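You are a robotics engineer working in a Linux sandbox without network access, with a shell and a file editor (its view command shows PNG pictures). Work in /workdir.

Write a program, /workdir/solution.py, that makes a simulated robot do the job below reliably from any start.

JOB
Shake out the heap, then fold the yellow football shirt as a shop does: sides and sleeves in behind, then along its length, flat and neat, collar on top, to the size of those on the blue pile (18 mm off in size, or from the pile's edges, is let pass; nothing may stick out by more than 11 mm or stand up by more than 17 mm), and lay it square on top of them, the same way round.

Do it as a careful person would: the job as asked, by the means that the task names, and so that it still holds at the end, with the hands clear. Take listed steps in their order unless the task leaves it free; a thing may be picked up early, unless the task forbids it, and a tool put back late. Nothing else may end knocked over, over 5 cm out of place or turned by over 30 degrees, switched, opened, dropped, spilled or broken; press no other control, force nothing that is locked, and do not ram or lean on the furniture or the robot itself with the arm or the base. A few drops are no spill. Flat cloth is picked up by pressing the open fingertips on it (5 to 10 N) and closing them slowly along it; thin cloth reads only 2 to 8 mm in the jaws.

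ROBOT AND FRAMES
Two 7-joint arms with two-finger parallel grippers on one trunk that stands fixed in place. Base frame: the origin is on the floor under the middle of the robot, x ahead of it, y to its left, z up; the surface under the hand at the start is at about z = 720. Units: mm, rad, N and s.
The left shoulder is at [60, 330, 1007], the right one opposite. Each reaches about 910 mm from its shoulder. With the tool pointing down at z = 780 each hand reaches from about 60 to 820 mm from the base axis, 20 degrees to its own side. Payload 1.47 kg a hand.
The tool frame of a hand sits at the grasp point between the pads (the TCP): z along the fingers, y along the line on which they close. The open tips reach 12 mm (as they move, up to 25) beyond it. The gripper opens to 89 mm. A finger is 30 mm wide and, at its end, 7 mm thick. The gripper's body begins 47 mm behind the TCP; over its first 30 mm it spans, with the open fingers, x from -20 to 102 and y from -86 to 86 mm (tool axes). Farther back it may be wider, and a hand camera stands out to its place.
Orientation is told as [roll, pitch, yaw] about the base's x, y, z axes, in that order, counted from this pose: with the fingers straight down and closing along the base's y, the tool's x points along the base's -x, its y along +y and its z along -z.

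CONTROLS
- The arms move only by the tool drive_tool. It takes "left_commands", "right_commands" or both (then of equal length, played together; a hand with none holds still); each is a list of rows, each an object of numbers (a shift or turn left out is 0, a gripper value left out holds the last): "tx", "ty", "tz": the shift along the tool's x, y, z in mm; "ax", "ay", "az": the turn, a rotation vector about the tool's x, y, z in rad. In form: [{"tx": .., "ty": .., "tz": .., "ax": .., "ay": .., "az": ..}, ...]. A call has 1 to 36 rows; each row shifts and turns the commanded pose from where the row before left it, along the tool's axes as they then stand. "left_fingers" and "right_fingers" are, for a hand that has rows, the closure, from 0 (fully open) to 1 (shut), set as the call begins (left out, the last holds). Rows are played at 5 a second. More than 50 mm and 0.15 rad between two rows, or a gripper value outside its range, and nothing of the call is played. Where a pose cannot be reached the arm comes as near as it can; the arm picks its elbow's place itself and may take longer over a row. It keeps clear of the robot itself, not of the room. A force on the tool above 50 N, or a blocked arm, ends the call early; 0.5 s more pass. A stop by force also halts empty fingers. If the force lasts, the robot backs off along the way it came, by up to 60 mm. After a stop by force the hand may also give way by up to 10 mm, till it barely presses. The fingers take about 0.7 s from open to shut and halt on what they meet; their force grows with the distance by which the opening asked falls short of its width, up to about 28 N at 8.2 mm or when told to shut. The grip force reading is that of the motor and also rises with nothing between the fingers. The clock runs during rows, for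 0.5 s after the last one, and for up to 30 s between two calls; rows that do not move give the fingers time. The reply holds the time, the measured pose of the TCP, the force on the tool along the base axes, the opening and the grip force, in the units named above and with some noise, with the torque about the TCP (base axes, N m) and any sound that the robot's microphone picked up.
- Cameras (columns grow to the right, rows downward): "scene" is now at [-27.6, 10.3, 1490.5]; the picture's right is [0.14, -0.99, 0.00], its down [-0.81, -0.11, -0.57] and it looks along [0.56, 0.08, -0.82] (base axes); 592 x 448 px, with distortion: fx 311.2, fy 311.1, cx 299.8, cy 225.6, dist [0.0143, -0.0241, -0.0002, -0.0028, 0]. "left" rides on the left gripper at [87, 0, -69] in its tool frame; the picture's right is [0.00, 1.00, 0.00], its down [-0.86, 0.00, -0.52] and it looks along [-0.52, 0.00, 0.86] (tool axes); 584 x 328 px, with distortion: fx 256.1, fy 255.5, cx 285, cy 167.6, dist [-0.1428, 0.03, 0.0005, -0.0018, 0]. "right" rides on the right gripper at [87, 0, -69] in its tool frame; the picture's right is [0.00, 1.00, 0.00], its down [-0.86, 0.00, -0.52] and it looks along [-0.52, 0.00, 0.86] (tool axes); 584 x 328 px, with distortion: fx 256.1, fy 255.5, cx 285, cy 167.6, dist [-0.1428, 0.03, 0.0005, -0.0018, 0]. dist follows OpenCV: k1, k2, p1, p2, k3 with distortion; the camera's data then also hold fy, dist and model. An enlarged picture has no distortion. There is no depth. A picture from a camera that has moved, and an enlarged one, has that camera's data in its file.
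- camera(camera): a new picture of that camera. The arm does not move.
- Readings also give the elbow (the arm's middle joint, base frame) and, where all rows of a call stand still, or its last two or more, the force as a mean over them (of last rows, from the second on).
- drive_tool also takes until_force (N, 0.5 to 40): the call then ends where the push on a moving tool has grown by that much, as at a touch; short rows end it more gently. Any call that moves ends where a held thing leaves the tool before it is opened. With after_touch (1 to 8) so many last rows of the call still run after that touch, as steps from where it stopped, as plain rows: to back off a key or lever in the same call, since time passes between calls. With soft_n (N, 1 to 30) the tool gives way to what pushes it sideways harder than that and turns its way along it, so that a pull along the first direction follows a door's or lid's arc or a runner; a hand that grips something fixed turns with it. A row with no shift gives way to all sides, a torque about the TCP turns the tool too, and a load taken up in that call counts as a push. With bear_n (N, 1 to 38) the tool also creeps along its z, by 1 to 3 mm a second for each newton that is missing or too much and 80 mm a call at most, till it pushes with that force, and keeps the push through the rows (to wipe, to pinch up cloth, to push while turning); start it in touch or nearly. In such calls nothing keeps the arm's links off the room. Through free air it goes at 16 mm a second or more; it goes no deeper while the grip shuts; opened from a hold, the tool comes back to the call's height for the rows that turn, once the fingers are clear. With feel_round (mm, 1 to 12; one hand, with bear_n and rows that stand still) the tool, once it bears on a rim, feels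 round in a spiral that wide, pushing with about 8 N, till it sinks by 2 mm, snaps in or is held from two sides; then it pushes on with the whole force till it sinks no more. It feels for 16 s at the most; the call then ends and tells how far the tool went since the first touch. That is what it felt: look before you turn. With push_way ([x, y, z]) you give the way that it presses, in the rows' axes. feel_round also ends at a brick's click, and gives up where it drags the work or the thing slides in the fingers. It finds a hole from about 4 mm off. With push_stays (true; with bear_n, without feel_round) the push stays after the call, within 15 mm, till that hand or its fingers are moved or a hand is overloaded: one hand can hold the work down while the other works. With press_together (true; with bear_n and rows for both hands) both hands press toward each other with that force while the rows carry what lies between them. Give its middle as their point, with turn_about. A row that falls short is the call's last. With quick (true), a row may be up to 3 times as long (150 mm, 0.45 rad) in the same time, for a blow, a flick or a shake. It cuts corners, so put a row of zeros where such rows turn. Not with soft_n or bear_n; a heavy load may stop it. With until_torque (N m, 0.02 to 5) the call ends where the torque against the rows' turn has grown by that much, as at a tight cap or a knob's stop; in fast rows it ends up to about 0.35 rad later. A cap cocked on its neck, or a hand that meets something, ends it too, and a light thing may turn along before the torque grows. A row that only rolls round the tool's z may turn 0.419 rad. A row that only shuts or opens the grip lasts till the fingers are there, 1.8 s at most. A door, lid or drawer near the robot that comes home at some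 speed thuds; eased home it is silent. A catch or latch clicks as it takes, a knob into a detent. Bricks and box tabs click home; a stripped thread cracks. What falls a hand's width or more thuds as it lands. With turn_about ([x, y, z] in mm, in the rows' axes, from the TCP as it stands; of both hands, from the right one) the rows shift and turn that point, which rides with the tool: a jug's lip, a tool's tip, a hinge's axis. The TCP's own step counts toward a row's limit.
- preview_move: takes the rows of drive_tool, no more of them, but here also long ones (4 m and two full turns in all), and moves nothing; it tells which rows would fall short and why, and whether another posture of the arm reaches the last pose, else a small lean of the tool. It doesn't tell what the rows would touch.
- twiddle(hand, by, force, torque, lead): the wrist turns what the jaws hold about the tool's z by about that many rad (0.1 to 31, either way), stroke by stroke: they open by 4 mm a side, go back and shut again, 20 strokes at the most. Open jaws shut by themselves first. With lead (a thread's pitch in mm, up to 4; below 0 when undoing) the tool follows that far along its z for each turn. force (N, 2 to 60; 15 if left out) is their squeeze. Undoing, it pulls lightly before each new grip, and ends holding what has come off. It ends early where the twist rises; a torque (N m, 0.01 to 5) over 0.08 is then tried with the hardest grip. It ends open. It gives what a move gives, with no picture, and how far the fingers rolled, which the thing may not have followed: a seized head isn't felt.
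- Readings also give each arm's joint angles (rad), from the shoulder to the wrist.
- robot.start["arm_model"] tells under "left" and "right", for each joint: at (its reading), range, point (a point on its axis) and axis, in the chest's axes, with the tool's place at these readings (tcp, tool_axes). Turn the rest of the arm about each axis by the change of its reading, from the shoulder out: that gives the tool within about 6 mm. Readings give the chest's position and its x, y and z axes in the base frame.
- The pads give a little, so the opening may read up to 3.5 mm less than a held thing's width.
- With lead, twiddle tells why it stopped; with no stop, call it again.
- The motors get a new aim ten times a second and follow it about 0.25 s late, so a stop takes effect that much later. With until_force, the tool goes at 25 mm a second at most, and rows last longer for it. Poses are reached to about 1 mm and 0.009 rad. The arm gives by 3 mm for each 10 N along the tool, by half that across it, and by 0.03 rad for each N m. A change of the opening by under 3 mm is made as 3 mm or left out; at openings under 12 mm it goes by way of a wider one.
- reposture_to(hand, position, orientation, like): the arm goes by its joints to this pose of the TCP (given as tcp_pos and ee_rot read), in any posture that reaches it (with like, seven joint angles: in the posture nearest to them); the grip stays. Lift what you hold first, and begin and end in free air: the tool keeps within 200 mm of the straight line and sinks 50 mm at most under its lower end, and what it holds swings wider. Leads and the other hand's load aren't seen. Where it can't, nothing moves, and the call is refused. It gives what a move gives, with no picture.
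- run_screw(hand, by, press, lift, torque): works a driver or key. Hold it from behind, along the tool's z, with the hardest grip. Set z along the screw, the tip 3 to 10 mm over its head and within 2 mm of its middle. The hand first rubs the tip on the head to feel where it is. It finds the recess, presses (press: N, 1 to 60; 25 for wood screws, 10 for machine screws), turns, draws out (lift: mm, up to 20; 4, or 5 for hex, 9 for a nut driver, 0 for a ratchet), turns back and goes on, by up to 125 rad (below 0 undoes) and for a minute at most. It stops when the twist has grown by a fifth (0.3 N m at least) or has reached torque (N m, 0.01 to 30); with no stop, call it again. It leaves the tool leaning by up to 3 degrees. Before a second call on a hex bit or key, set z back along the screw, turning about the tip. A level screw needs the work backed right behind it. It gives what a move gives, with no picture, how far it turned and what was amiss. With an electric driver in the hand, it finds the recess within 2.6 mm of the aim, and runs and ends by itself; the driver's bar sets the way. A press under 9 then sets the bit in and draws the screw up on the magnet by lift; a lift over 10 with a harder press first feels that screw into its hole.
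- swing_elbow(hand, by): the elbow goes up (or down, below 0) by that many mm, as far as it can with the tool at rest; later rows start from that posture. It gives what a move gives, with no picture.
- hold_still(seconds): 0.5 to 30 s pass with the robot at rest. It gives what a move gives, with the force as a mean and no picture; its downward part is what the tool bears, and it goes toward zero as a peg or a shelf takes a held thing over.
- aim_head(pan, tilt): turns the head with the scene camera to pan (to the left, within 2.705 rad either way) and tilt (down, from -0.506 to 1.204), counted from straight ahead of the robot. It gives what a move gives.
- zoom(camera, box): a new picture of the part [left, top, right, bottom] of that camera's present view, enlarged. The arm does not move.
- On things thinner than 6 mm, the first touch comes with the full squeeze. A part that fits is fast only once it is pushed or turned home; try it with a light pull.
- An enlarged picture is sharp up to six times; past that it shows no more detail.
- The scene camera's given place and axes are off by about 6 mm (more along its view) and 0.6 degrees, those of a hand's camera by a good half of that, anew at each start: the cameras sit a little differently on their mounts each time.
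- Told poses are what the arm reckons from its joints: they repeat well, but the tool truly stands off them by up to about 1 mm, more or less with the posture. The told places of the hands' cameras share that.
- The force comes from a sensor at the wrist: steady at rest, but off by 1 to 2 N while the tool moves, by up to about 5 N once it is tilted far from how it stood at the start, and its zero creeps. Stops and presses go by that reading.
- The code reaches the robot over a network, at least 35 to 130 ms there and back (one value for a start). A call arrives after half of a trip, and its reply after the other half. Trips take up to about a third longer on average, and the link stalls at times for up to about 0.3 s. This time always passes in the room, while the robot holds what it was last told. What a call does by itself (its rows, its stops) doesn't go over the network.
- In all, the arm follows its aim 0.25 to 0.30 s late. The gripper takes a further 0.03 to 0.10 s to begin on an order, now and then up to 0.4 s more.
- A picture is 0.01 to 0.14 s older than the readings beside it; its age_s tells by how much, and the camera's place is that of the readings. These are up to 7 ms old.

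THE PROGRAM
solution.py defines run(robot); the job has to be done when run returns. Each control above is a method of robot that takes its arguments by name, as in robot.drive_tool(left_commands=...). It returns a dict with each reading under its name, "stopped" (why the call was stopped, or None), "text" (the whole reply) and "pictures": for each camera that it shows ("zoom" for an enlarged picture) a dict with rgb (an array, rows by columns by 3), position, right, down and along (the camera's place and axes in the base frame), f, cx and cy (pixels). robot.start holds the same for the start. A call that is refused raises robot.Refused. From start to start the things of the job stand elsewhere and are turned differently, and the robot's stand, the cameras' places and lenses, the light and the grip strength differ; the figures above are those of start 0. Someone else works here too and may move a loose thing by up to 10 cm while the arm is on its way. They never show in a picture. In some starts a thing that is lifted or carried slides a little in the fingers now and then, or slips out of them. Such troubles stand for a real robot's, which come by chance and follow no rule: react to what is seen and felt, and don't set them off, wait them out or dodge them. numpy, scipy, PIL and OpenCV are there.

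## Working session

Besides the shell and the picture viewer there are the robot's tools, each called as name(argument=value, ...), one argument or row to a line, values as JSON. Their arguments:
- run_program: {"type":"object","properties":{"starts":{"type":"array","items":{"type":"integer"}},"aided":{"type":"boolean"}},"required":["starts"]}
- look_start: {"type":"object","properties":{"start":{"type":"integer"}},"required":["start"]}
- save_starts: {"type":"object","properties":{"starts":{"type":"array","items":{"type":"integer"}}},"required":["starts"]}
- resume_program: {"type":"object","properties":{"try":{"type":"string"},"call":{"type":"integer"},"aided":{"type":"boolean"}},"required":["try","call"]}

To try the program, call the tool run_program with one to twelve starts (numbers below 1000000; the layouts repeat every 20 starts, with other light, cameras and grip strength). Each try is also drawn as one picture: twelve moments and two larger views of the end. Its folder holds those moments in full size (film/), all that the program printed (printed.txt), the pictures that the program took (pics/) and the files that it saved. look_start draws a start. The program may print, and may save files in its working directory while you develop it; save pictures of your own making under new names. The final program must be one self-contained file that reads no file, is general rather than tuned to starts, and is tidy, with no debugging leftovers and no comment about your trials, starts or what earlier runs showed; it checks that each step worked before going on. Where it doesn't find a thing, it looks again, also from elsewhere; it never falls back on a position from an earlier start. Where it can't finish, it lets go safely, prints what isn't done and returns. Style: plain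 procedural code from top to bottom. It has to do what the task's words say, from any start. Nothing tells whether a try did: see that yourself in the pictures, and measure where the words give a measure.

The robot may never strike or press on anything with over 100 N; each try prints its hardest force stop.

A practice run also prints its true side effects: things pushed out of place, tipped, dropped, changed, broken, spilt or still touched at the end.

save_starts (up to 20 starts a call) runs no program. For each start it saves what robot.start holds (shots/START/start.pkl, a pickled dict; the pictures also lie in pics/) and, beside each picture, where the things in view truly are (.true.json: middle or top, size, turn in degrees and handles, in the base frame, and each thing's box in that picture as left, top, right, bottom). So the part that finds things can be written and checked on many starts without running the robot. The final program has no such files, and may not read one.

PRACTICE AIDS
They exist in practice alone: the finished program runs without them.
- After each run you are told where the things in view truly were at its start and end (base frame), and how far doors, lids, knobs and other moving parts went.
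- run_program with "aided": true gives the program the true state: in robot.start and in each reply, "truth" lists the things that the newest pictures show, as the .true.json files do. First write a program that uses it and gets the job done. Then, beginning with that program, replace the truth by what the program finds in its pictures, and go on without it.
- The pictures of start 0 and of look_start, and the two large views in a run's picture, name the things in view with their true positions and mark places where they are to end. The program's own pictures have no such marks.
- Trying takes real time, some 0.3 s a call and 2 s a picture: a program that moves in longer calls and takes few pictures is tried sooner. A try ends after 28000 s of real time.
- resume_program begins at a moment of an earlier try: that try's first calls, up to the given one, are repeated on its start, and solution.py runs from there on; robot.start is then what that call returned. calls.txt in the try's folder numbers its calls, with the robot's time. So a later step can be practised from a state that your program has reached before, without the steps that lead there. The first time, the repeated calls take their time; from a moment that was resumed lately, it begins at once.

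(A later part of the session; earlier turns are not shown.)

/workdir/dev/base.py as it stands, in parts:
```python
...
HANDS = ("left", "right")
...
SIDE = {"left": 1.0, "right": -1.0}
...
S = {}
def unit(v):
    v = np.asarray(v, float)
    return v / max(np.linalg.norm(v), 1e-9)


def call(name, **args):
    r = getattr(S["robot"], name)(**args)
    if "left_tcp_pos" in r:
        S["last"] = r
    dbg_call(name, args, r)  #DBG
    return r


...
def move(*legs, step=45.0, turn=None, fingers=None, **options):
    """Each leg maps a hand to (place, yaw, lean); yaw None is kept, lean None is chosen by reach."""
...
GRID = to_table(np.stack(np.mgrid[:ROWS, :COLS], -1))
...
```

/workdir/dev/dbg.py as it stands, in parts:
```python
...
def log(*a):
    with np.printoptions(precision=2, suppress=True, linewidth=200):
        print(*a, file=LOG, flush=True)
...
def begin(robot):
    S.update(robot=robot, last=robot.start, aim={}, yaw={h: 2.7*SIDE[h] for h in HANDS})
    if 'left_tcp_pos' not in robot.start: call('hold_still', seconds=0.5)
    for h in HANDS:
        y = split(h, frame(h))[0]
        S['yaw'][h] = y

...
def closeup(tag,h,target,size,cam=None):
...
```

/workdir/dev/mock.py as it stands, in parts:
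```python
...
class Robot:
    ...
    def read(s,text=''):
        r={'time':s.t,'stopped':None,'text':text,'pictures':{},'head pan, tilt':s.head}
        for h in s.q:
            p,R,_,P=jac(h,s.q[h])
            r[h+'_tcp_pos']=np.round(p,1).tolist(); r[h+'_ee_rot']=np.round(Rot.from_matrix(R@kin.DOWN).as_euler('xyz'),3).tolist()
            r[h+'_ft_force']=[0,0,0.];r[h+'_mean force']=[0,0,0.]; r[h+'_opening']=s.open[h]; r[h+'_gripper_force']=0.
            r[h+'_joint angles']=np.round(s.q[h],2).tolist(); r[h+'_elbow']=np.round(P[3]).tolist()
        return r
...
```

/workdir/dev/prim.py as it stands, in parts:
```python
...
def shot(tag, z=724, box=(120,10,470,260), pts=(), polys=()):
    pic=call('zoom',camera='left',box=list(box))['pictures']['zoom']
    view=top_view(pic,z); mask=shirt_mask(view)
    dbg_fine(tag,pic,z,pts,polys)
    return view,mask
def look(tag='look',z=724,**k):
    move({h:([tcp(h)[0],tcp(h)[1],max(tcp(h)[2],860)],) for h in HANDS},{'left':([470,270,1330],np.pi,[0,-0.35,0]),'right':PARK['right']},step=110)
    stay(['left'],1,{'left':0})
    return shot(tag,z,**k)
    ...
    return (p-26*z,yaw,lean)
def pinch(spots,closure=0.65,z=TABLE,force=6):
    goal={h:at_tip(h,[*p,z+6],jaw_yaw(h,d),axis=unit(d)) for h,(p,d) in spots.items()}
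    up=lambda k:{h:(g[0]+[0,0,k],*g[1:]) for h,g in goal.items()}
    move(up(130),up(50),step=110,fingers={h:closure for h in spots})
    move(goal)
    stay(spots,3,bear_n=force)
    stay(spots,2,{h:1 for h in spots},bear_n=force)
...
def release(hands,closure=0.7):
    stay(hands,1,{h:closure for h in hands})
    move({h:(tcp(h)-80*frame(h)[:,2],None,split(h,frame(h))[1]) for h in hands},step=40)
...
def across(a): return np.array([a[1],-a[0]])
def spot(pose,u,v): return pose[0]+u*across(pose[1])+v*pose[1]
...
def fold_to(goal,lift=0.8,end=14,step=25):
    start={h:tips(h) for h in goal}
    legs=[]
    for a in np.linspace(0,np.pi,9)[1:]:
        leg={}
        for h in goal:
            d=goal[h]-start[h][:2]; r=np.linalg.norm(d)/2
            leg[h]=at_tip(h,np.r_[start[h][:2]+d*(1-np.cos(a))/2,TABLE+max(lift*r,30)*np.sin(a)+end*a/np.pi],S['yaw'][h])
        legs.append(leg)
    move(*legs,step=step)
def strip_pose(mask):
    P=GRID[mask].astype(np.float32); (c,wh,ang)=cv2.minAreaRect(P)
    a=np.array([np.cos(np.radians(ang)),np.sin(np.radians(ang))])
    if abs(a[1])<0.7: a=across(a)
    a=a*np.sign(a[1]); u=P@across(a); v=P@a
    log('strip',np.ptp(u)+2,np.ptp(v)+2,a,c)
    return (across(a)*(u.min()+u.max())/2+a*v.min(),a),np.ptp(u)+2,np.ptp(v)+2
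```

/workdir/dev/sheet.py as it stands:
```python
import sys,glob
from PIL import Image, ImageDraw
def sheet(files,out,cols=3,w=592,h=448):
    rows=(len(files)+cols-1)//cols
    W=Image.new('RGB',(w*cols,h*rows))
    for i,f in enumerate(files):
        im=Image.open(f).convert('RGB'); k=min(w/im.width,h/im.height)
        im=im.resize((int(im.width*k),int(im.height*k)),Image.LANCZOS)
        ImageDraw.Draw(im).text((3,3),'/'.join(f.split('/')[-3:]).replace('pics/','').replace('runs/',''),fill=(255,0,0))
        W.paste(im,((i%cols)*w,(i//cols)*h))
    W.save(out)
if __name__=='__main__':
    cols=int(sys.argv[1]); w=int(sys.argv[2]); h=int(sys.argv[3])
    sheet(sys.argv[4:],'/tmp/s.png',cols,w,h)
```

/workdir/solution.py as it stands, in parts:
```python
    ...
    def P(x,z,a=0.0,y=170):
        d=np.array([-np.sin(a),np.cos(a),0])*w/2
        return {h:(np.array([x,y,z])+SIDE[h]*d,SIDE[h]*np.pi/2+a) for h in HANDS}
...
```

View /tmp/s.png

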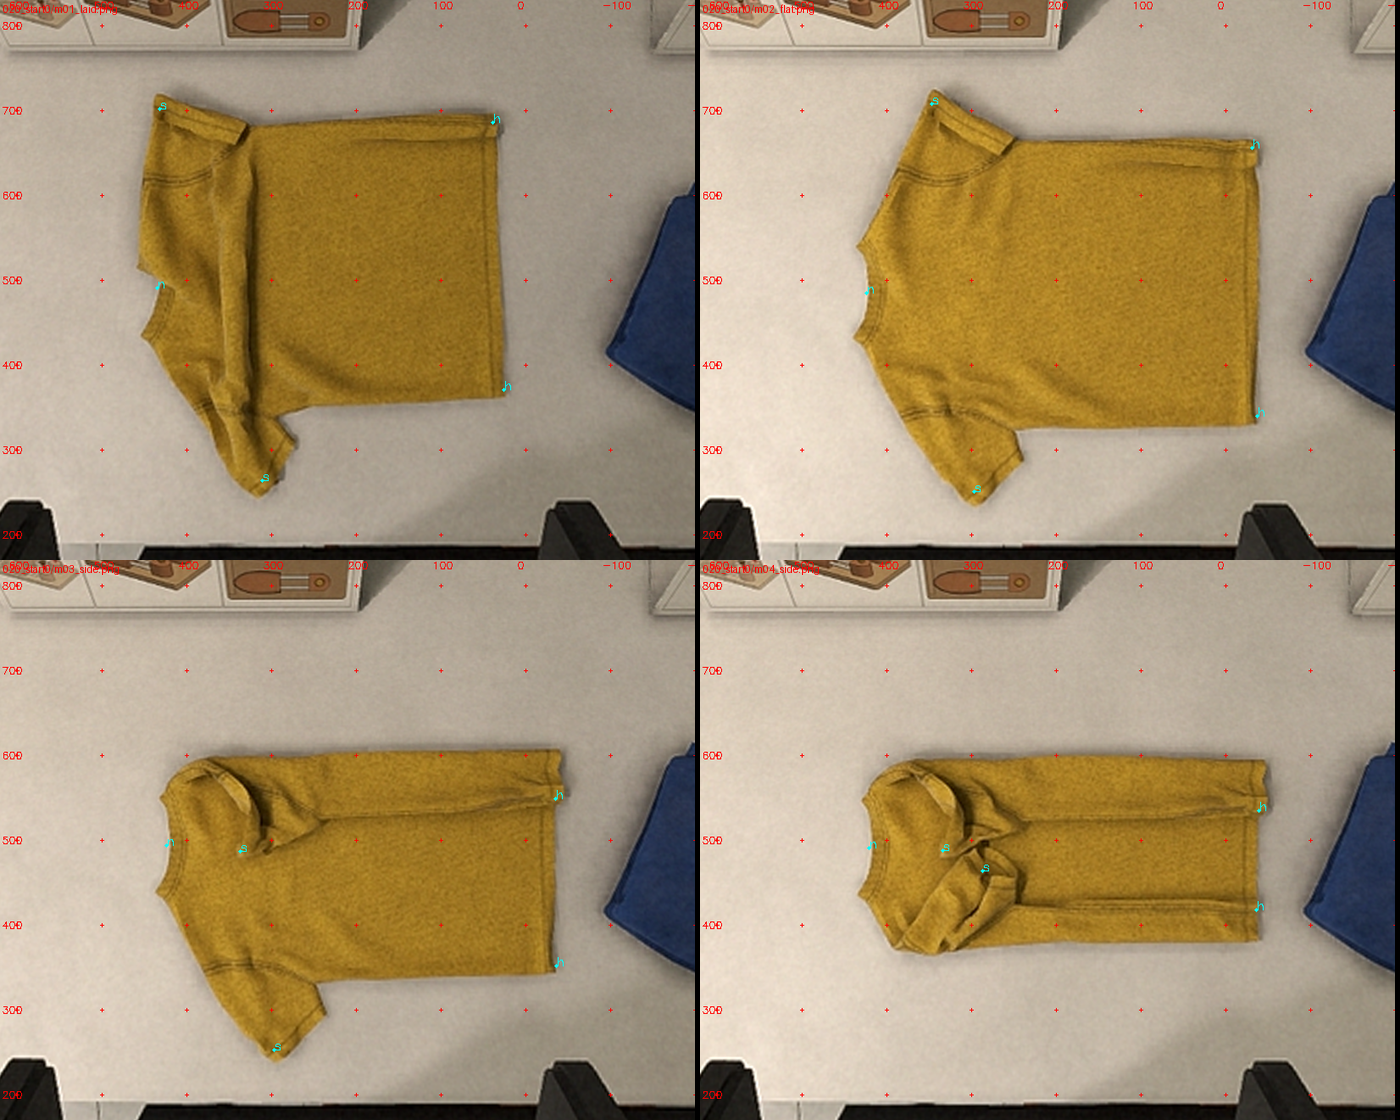

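```bash
cd /workdir/dev; grep -n "zoom" ../runs/020_start0/calls.txt | tr '\n' ';'; cat > e15.py <<'EOF'
def run(robot):
    begin(robot)
    call('aim_head',pan=0.45,tilt=0.95)
    pose=(np.array([498.,-34]),unit([-0.03,1])); b=across(pose[1])
    for s,tip in ((1,(235,374)),(-1,(251,339))):
        grip={'left':(tip[0]-9,tip[1]),'right':(156,18)}
        pinch({h:(spot(pose,s*u,v),b) for h,(u,v) in grip.items()})
        fold_to({'left':spot(pose,s*(2*102-tip[0]+15),tip[1]+3),'right':spot(pose,s*66,18)},end=10)
        closeup('held%d'%s,'left',[490,330,730],350,'scene')
        release(HANDS,0.55)
        view,mask=look('side',728)
        closeup('free%d'%s,'left',[490,330,730],350,'scene')
    strip_pose(mask)
EOF
cat base.py dbg.py prim.py e15.py > ../solution.py
```

```text
73:73 146.5 s zoom;83:83 164.7 s zoom;93:93 184.9 s zoom;103:103 203.0 s zoom;
```

resume_program(
  try="020_start0",
  call=82,
  aided=true,
)

```text
start 0: the program ran to its end; ended at 206 s after 29 calls; force stops 0; side effects: none; picture: runs/021_start0/film.png
truly, at the start (base frame, mm): yellow football shirt middle [451.0, 50.0, 755.0], its own corners (two of the hem, then the upper outer ends) [[532.0, 45.0, 722.0], [456.0, 27.0, 721.0], [434.0, 148.0, 721.0], [512.0, -23.0, 723.0]], the middle of its top edge [360.0, 103.0, 721.0], 17% lying open; folded blue shirt middle [477.0, -218.0, 751.0], turned -115.0 degrees; folded blue shirt middle [471.0, -220.0, 730.0], turned -118.0 degrees
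truly, at the end (base frame, mm): yellow football shirt middle [488.0, 204.0, 728.0], its own corners (two of the hem, then the upper outer ends) [[545.0, -39.0, 747.0], [350.0, -39.0, 722.0], [494.0, 303.0, 741.0], [445.0, 330.0, 734.0]], the middle of its top edge [487.0, 418.0, 722.0], 57% lying open; folded blue shirt middle [477.0, -218.0, 751.0], turned -115.0 degrees; folded blue shirt middle [471.0, -220.0, 730.0], turned -118.0 degrees
```

```bash
cd /workdir/dev; R=../runs/021_start0; grep -hE "truth|^w |strip|TEXT" $R/log.txt | uniq;  python3 sheet.py 3 560 440 $R/c_held1.png $R/c_free1.png $R/m01*.png $R/c_held-1.png $R/c_free-1.png $R/m02*.png
```

```text
        truth [[563.0, -39.0, 739.0], [354.0, -40.0, 722.0], [252.0, 296.0, 721.0], [469.0, 340.0, 739.0]] neck [493.0, 422.0, 722.0] open 0.7 top 744.0
        truth [[563.0, -36.0, 747.0], [366.0, -44.0, 722.0], [254.0, 296.0, 721.0], [457.0, 334.0, 734.0]] neck [500.0, 421.0, 722.0] open 0.7 top 748.0
        truth [[547.0, -40.0, 747.0], [356.0, -40.0, 733.0], [507.0, 305.0, 732.0], [455.0, 331.0, 736.0]] neck [492.0, 417.0, 722.0] open 0.56 top 761.0
        truth [[547.0, -40.0, 747.0], [357.0, -40.0, 734.0], [507.0, 305.0, 732.0], [455.0, 331.0, 736.0]] neck [492.0, 417.0, 722.0] open 0.56 top 761.0
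        truth [[545.0, -39.0, 747.0], [350.0, -39.0, 722.0], [494.0, 303.0, 741.0], [445.0, 330.0, 734.0]] neck [487.0, 418.0, 722.0] open 0.57 top 758.0
strip 258.4977917924318 474.71228020118 [0.06 1.  ] (487.3275451660156, 190.56898498535156)
```

View /tmp/s.png

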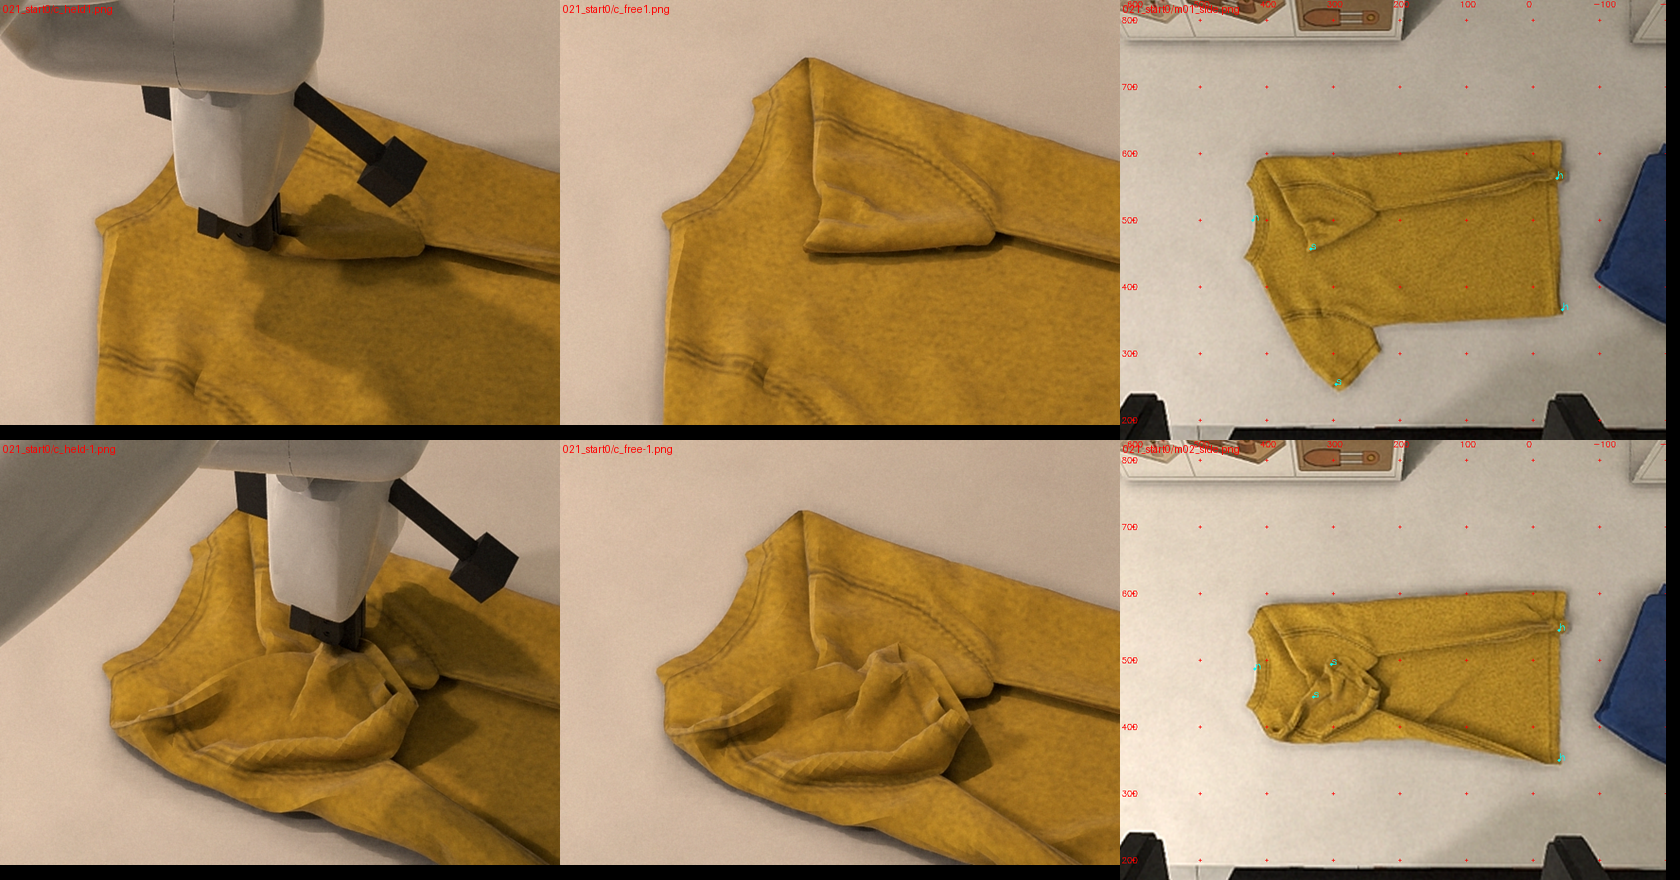

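```bash
cd /workdir/dev; cat > back.py <<'EOF'
def extreme(P, d):
    k = P @ unit(d)
    return P[k > k.max() - 2.5].mean(0)


def local(pose, P):
    return (P - pose[0]) @ across(pose[1]), (P - pose[0]) @ pose[1]


def sides(pose, P, spans):
    """The least and the greatest offset of the cloth at each distance from the hem."""
    u, v = local(pose, P)
    rows = [u[np.abs(v - s) < 4] for s in spans]
    return np.array([(r.min() - 1, r.max() + 1) if len(r) else (0, 0) for r in rows])


def body_pose(P, a):
    """Middle of the hem and direction of the collar, from the straight sides of the body."""
    spans = np.arange(40, 221, 10)
    for _ in range(4):
        b = across(a)
        pose = (b * np.median(P @ b) + a * np.percentile(P @ a, 1), a)
        slope, shift = np.polyfit(spans, sides(pose, P, spans).mean(1), 1)
        pose = (pose[0] + shift * b, unit(a + slope * b))
        a = pose[1]
    u, v = local(pose, P)
    hem = np.median([v[np.abs(u - s) < 4].min(initial=99) for s in range(-80, 81, 10)]) - 1
    return spot(pose, 0, hem), a


def neck(pose, P):
    u, v = local(pose, P)
    top = v[np.abs(u) < 110].max() + 1
    return sides(pose, P, [top - 14])[0].mean(), top


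def fold_side(s, P, pose, line):
    """Folds one side and its sleeve in; line holds the fold's offsets at the hem and at the shoulder."""
    b = across(pose[1])
    tip = np.array(local(pose, extreme(P, s * b + 0.2 * pose[1])))
    edge = sides(pose, P, [15, 20, 25])[:, (s + 1) // 2].mean()
    log('fold', s, 'tip', tip, 'edge', edge, 'line', line)
    pinch({'left': (spot(pose, tip[0] - s * 10, tip[1]), b), 'right': (spot(pose, edge - s * 9, 18), b)}, BITE)
    fold_to({'left': spot(pose, 2 * line[1] - tip[0] + s * 22, tip[1] + 5), 'right': spot(pose, 2 * line[0] - edge + s * 26, 18)},
            end={'left': 16 if s > 0 else 24, 'right': 14})
    release(HANDS, 0.7)
EOF
python3 - <<'EOF'
s=open('prim.py').read()
s=s.replace("TABLE+max(lift*r,30)*np.sin(a)+end*a/np.pi","TABLE+max(lift*r,30)*np.sin(a)+end[h]*a/np.pi")
s=s.replace("def pinch(spots,closure=0.65","BITE=0.72\ndef pinch(spots,closure=0.65")
open('prim.py','w').write(s)
EOF
cat > e16.py <<'EOF'
def run(robot):
    begin(robot)
    call('aim_head',pan=0.45,tilt=0.95)
    view,mask=shot('flat'); P=GRID[mask]
    pose=body_pose(P,np.array([0,1.])); n,top=neck(pose,P); log(pose,n,top)
    fold_side(1,P,pose,(106,106+n*0.7))
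    view,mask=look('far',726); P=GRID[mask]
    pose=body_pose(P,pose[1]); far=sides(pose,P,[30,60,380,410])[:,1]; log(pose,far,neck(pose,P))
    fold_side(-1,P,pose,(far[:2].mean()-212,far[2:].mean()-210))
    view,mask=look('near',728); P=GRID[mask]
    pose=body_pose(P,pose[1]); log(pose,sides(pose,P,np.arange(20,460,40)).T,neck(pose,P))
    closeup('free','left',[490,330,730],350,'scene')
EOF
cat base.py dbg.py prim.py back.py e16.py > ../solution.py;  python3 mock.py 0 ../runs/020_start0/v02_flat.png; grep -v "^  " /tmp/mock/log.txt
```

```text
done 24 calls 32 s
saved 1 flat
(array([497.73, -37.03]), array([-0.01,  1.  ])) -7.545906200275681 474.8477308367542
fold 1 tip [226.64 377.51] edge 167.60305858382307 line (106, np.float64(100.71786565980702))
saved 2 far
(array([498.94, -37.02]), array([-0.02,  1.  ])) [164.68 167.27 229.07 169.59] (np.float64(-5.549250803755179), np.float64(473.1707819138583))
fold -1 tip [-253.43  338.07] edge -167.6314754101422 line (np.float64(-46.02554005885861), np.float64(-10.668657466609034))
saved 3 near
(array([498.58, -35.05]), array([-0.01,  1.  ])) [[-167.34 -166.75 -168.11 -167.58 -168.99 -166.4  -165.81 -227.16 -254.65 -216.07 -153.46]
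 [ 164.77  167.36  167.95  166.53  167.12  167.71  168.3   184.89  207.47  226.    144.57]] (np.float64(-7.89989333973066), np.float64(470.97935336124976))
```

resume_program(
  try="020_start0",
  call=82,
  aided=true,
)

```text
start 0: the program ran to its end; ended at 211 s after 24 calls; force stops 0; side effects: none; picture: runs/022_start0/film.png
truly, at the start (base frame, mm): yellow football shirt middle [451.0, 50.0, 755.0], its own corners (two of the hem, then the upper outer ends) [[532.0, 45.0, 722.0], [456.0, 27.0, 721.0], [434.0, 148.0, 721.0], [512.0, -23.0, 723.0]], the middle of its top edge [360.0, 103.0, 721.0], 17% lying open; folded blue shirt middle [477.0, -218.0, 751.0], turned -115.0 degrees; folded blue shirt middle [471.0, -220.0, 730.0], turned -118.0 degrees
truly, at the end (base frame, mm): yellow football shirt middle [495.0, 208.0, 728.0], its own corners (two of the hem, then the upper outer ends) [[544.0, -38.0, 744.0], [425.0, -37.0, 732.0], [504.0, 297.0, 746.0], [462.0, 336.0, 733.0]], the middle of its top edge [486.0, 422.0, 722.0], 54% lying open; folded blue shirt middle [477.0, -218.0, 751.0], turned -115.0 degrees; folded blue shirt middle [471.0, -220.0, 730.0], turned -118.0 degrees
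```

```bash
cd /workdir/dev; R=../runs/022_start0; grep -hE "truth|^[^ s]|^ \[|TEXT" $R/log.txt | uniq; grep -A2 "fingers': 1.0" $R/log.txt | grep -o " o [0-9.]*" | tr '\n' ' '; python3 sheet.py 3 560 440 $R/m02*.png $R/m03*.png $R/c_free.png
```

```text
        truth [[656.0, -31.0, 738.0], [340.0, -37.0, 722.0], [251.0, 297.0, 721.0], [708.0, 347.0, 746.0]] neck [485.0, 424.0, 722.0] open 0.91 top 751.0
(array([499.42, -37.49]), array([-0.02,  1.  ])) -5.450744540652757 475.8008038993919
fold 1 tip [229.61 376.19] edge 166.12655471205673 line (106, np.float64(102.18447882154307))
        truth [[553.0, -37.0, 742.0], [346.0, -38.0, 722.0], [251.0, 297.0, 721.0], [465.0, 339.0, 736.0]] neck [488.0, 423.0, 722.0] open 0.72 top 749.0
(array([472.28, -37.47]), array([-0.03,  1.  ])) [131.92 134.94 135.85 134.87] (np.float64(27.297491971443385), np.float64(473.43061124503896))
fold -1 tip [-219.89  341.38] edge -135.41072221019525 line (np.float64(-78.56958484544361), np.float64(-74.63958658971353))
        truth [[544.0, -38.0, 744.0], [425.0, -37.0, 732.0], [504.0, 297.0, 746.0], [462.0, 336.0, 733.0]] neck [486.0, 422.0, 722.0] open 0.54 top 763.0
(array([489.81, -39.92]), array([0.02, 1.  ])) [[-107.34 -108.2  -107.07 -105.93 -102.79 -101.65 -102.52 -105.38 -106.24 -109.1  -103.96]
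 [ 108.87  108.    107.14  106.28  103.42  102.56   99.7    96.84   93.93   95.11   92.21]] (np.float64(-5.5451270888555015), np.float64(469.6505475164165))
        truth [[544.0, -38.0, 744.0], [425.0, -37.0, 732.0], [504.0, 297.0, 746.0], [462.0, 336.0, 733.0]] neck [486.0, 422.0, 722.0] open 0.54 top 763.0
 o 4.8  o 4.8  o 2.4  o 2.4 
```

View /tmp/s.png

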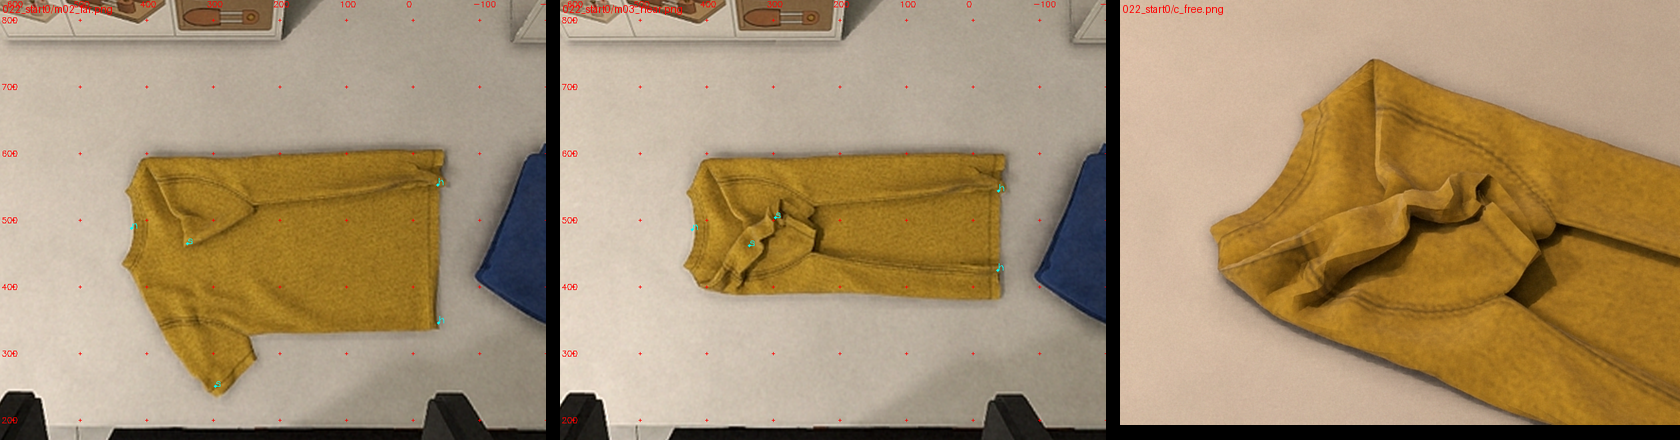

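```bash
cd /workdir/dev; grep -n "zoom" ../runs/022_start0/calls.txt | tr '\n' ';'; sed -i "s/2 \* line\[1\] - tip\[0\] + s \* 22, tip\[1\] + 5)/2 * line[1] - tip[0] + s * 0, tip[1] - 3)/" back.py; cat >> back.py <<'EOF'


def fold_half(P, pose):
    a = pose[1]
    n, top = neck(pose, P)
    S['pref'] = {'left': np.pi, 'right': 0.0}
    pinch({h: (spot(pose, SIDE[h] * 85, 10), a) for h in HANDS}, 0.65)
    log('half', n, top, {h: S['last'][h + '_opening'] for h in HANDS})
    fold_to({h: spot(pose, SIDE[h] * 85 + n, top - 40) for h in HANDS}, lift=0.85, end={h: 28 for h in HANDS}, step=30)
    closeup('halfheld', 'left', [490, 330, 730], 420, 'scene')
    release(HANDS, 0.65)
    S['pref'] = {}
EOF
cat > e17.py <<'EOF'
def run(robot):
    begin(robot)
    view,mask=shot('far',726); P=GRID[mask]
    pose=body_pose(P,np.array([0,1.])); far=sides(pose,P,[30,60,380,410])[:,1]; log(pose,far,neck(pose,P))
    fold_side(-1,P,pose,(far[:2].mean()-212,far[2:].mean()-218))
    view,mask=look('near',728); P=GRID[mask]
    pose=body_pose(P,pose[1]); log(pose,sides(pose,P,np.arange(20,460,40)).T,neck(pose,P))
    closeup('free','left',[490,330,730],350,'scene')
    move({'right':([380,-100,1000],0.0)},step=100)
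    fold_half(P,pose)
    view,mask=look('half',735); P=GRID[mask]; strip_pose(mask)
    closeup('half','left',[490,330,730],420,'scene')
EOF
cat base.py dbg.py prim.py back.py e17.py > ../solution.py;  python3 mock.py 0 ../runs/022_start0/v02_far.png; cat > show.sh <<'EOF'
#!/bin/bash
R=../runs/$1; grep -hE "truth|^[^ s]|^ \[|TEXT|STOP" $R/log.txt | uniq | sed 's/np.float64//g; s/array//g; s/\([0-9]\.[0-9][0-9]\)[0-9]*/\1/g' | cut -c1-230
EOF
chmod +x show.sh
```

```text
73:73 146.5 s zoom;84:84 165.9 s zoom;94:94 189.5 s zoom;104:104 210.3 s zoom;106:106 211.3 s zoom;done 28 calls 30 s
```

resume_program(
  try="022_start0",
  call=93,
  aided=true,
)

```text
start 0: the program ran to its end; ended at 242 s after 28 calls; force stops 0; side effects: none; picture: runs/023_start0/film.png
truly, at the start (base frame, mm): yellow football shirt middle [451.0, 50.0, 755.0], its own corners (two of the hem, then the upper outer ends) [[532.0, 45.0, 722.0], [456.0, 27.0, 721.0], [434.0, 148.0, 721.0], [512.0, -23.0, 723.0]], the middle of its top edge [360.0, 103.0, 721.0], 17% lying open; folded blue shirt middle [477.0, -218.0, 751.0], turned -115.0 degrees; folded blue shirt middle [471.0, -220.0, 730.0], turned -118.0 degrees
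truly, at the end (base frame, mm): yellow football shirt middle [498.0, 301.0, 733.0], its own corners (two of the hem, then the upper outer ends) [[532.0, 424.0, 731.0], [421.0, 430.0, 734.0], [516.0, 291.0, 751.0], [464.0, 329.0, 733.0]], the middle of its top edge [490.0, 415.0, 722.0], 27% lying open; folded blue shirt middle [477.0, -218.0, 751.0], turned -115.0 degrees; folded blue shirt middle [471.0, -220.0, 730.0], turned -118.0 degrees
```

```bash
cd /workdir/dev; R=../runs/023_start0; ./show.sh 023_start0; python3 sheet.py 3 560 440 $R/m02*.png $R/c_free.png $R/c_halfheld.png $R/m03*.png $R/c_half.png
```

```text
        truth [[553.0, -37.0, 742.0], [346.0, -38.0, 722.0], [251.0, 297.0, 721.0], [465.0, 339.0, 736.0]] neck [488.0, 423.0, 722.0] open 0.72 top 749.0
(([472.08, -38.38]), ([-0.03,  1.  ])) [132.   134.94 135.   133.94] ((27.31), (474.28))
fold -1 tip [-220.72  340.98] edge -135.18 line ((-78.52), (-83.52))
        truth [[545.0, -38.0, 743.0], [422.0, -39.0, 732.0], [510.0, 290.0, 760.0], [462.0, 337.0, 734.0]] neck [486.0, 422.0, 722.0] open 0.54 top 760.0
(([490.24, -39.63]), ([0.01, 1.  ])) [[-109.58 -108.17 -108.76 -107.35 -105.92 -102.54 -101.13 -103.72 -102.32 -102.91 -101.41]
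 [ 108.52  109.87  109.33  106.74  106.15  103.56  100.96   98.37   97.75   97.19   96.6 ]] ((-4.93), (469.77))
        truth [[545.0, -38.0, 743.0], [422.0, -39.0, 732.0], [510.0, 290.0, 760.0], [462.0, 337.0, 734.0]] neck [486.0, 422.0, 722.0] open 0.54 top 760.0
half -4.93 469.77 {'left': 3.6, 'right': 5.2}
        truth [[542.0, 394.0, 768.0], [421.0, 384.0, 753.0], [515.0, 292.0, 752.0], [464.0, 329.0, 732.0]] neck [490.0, 414.0, 722.0] open 0.25 top 772.0
        truth [[532.0, 424.0, 731.0], [421.0, 430.0, 734.0], [516.0, 291.0, 751.0], [464.0, 329.0, 733.0]] neck [490.0, 415.0, 722.0] open 0.27 top 766.0
```

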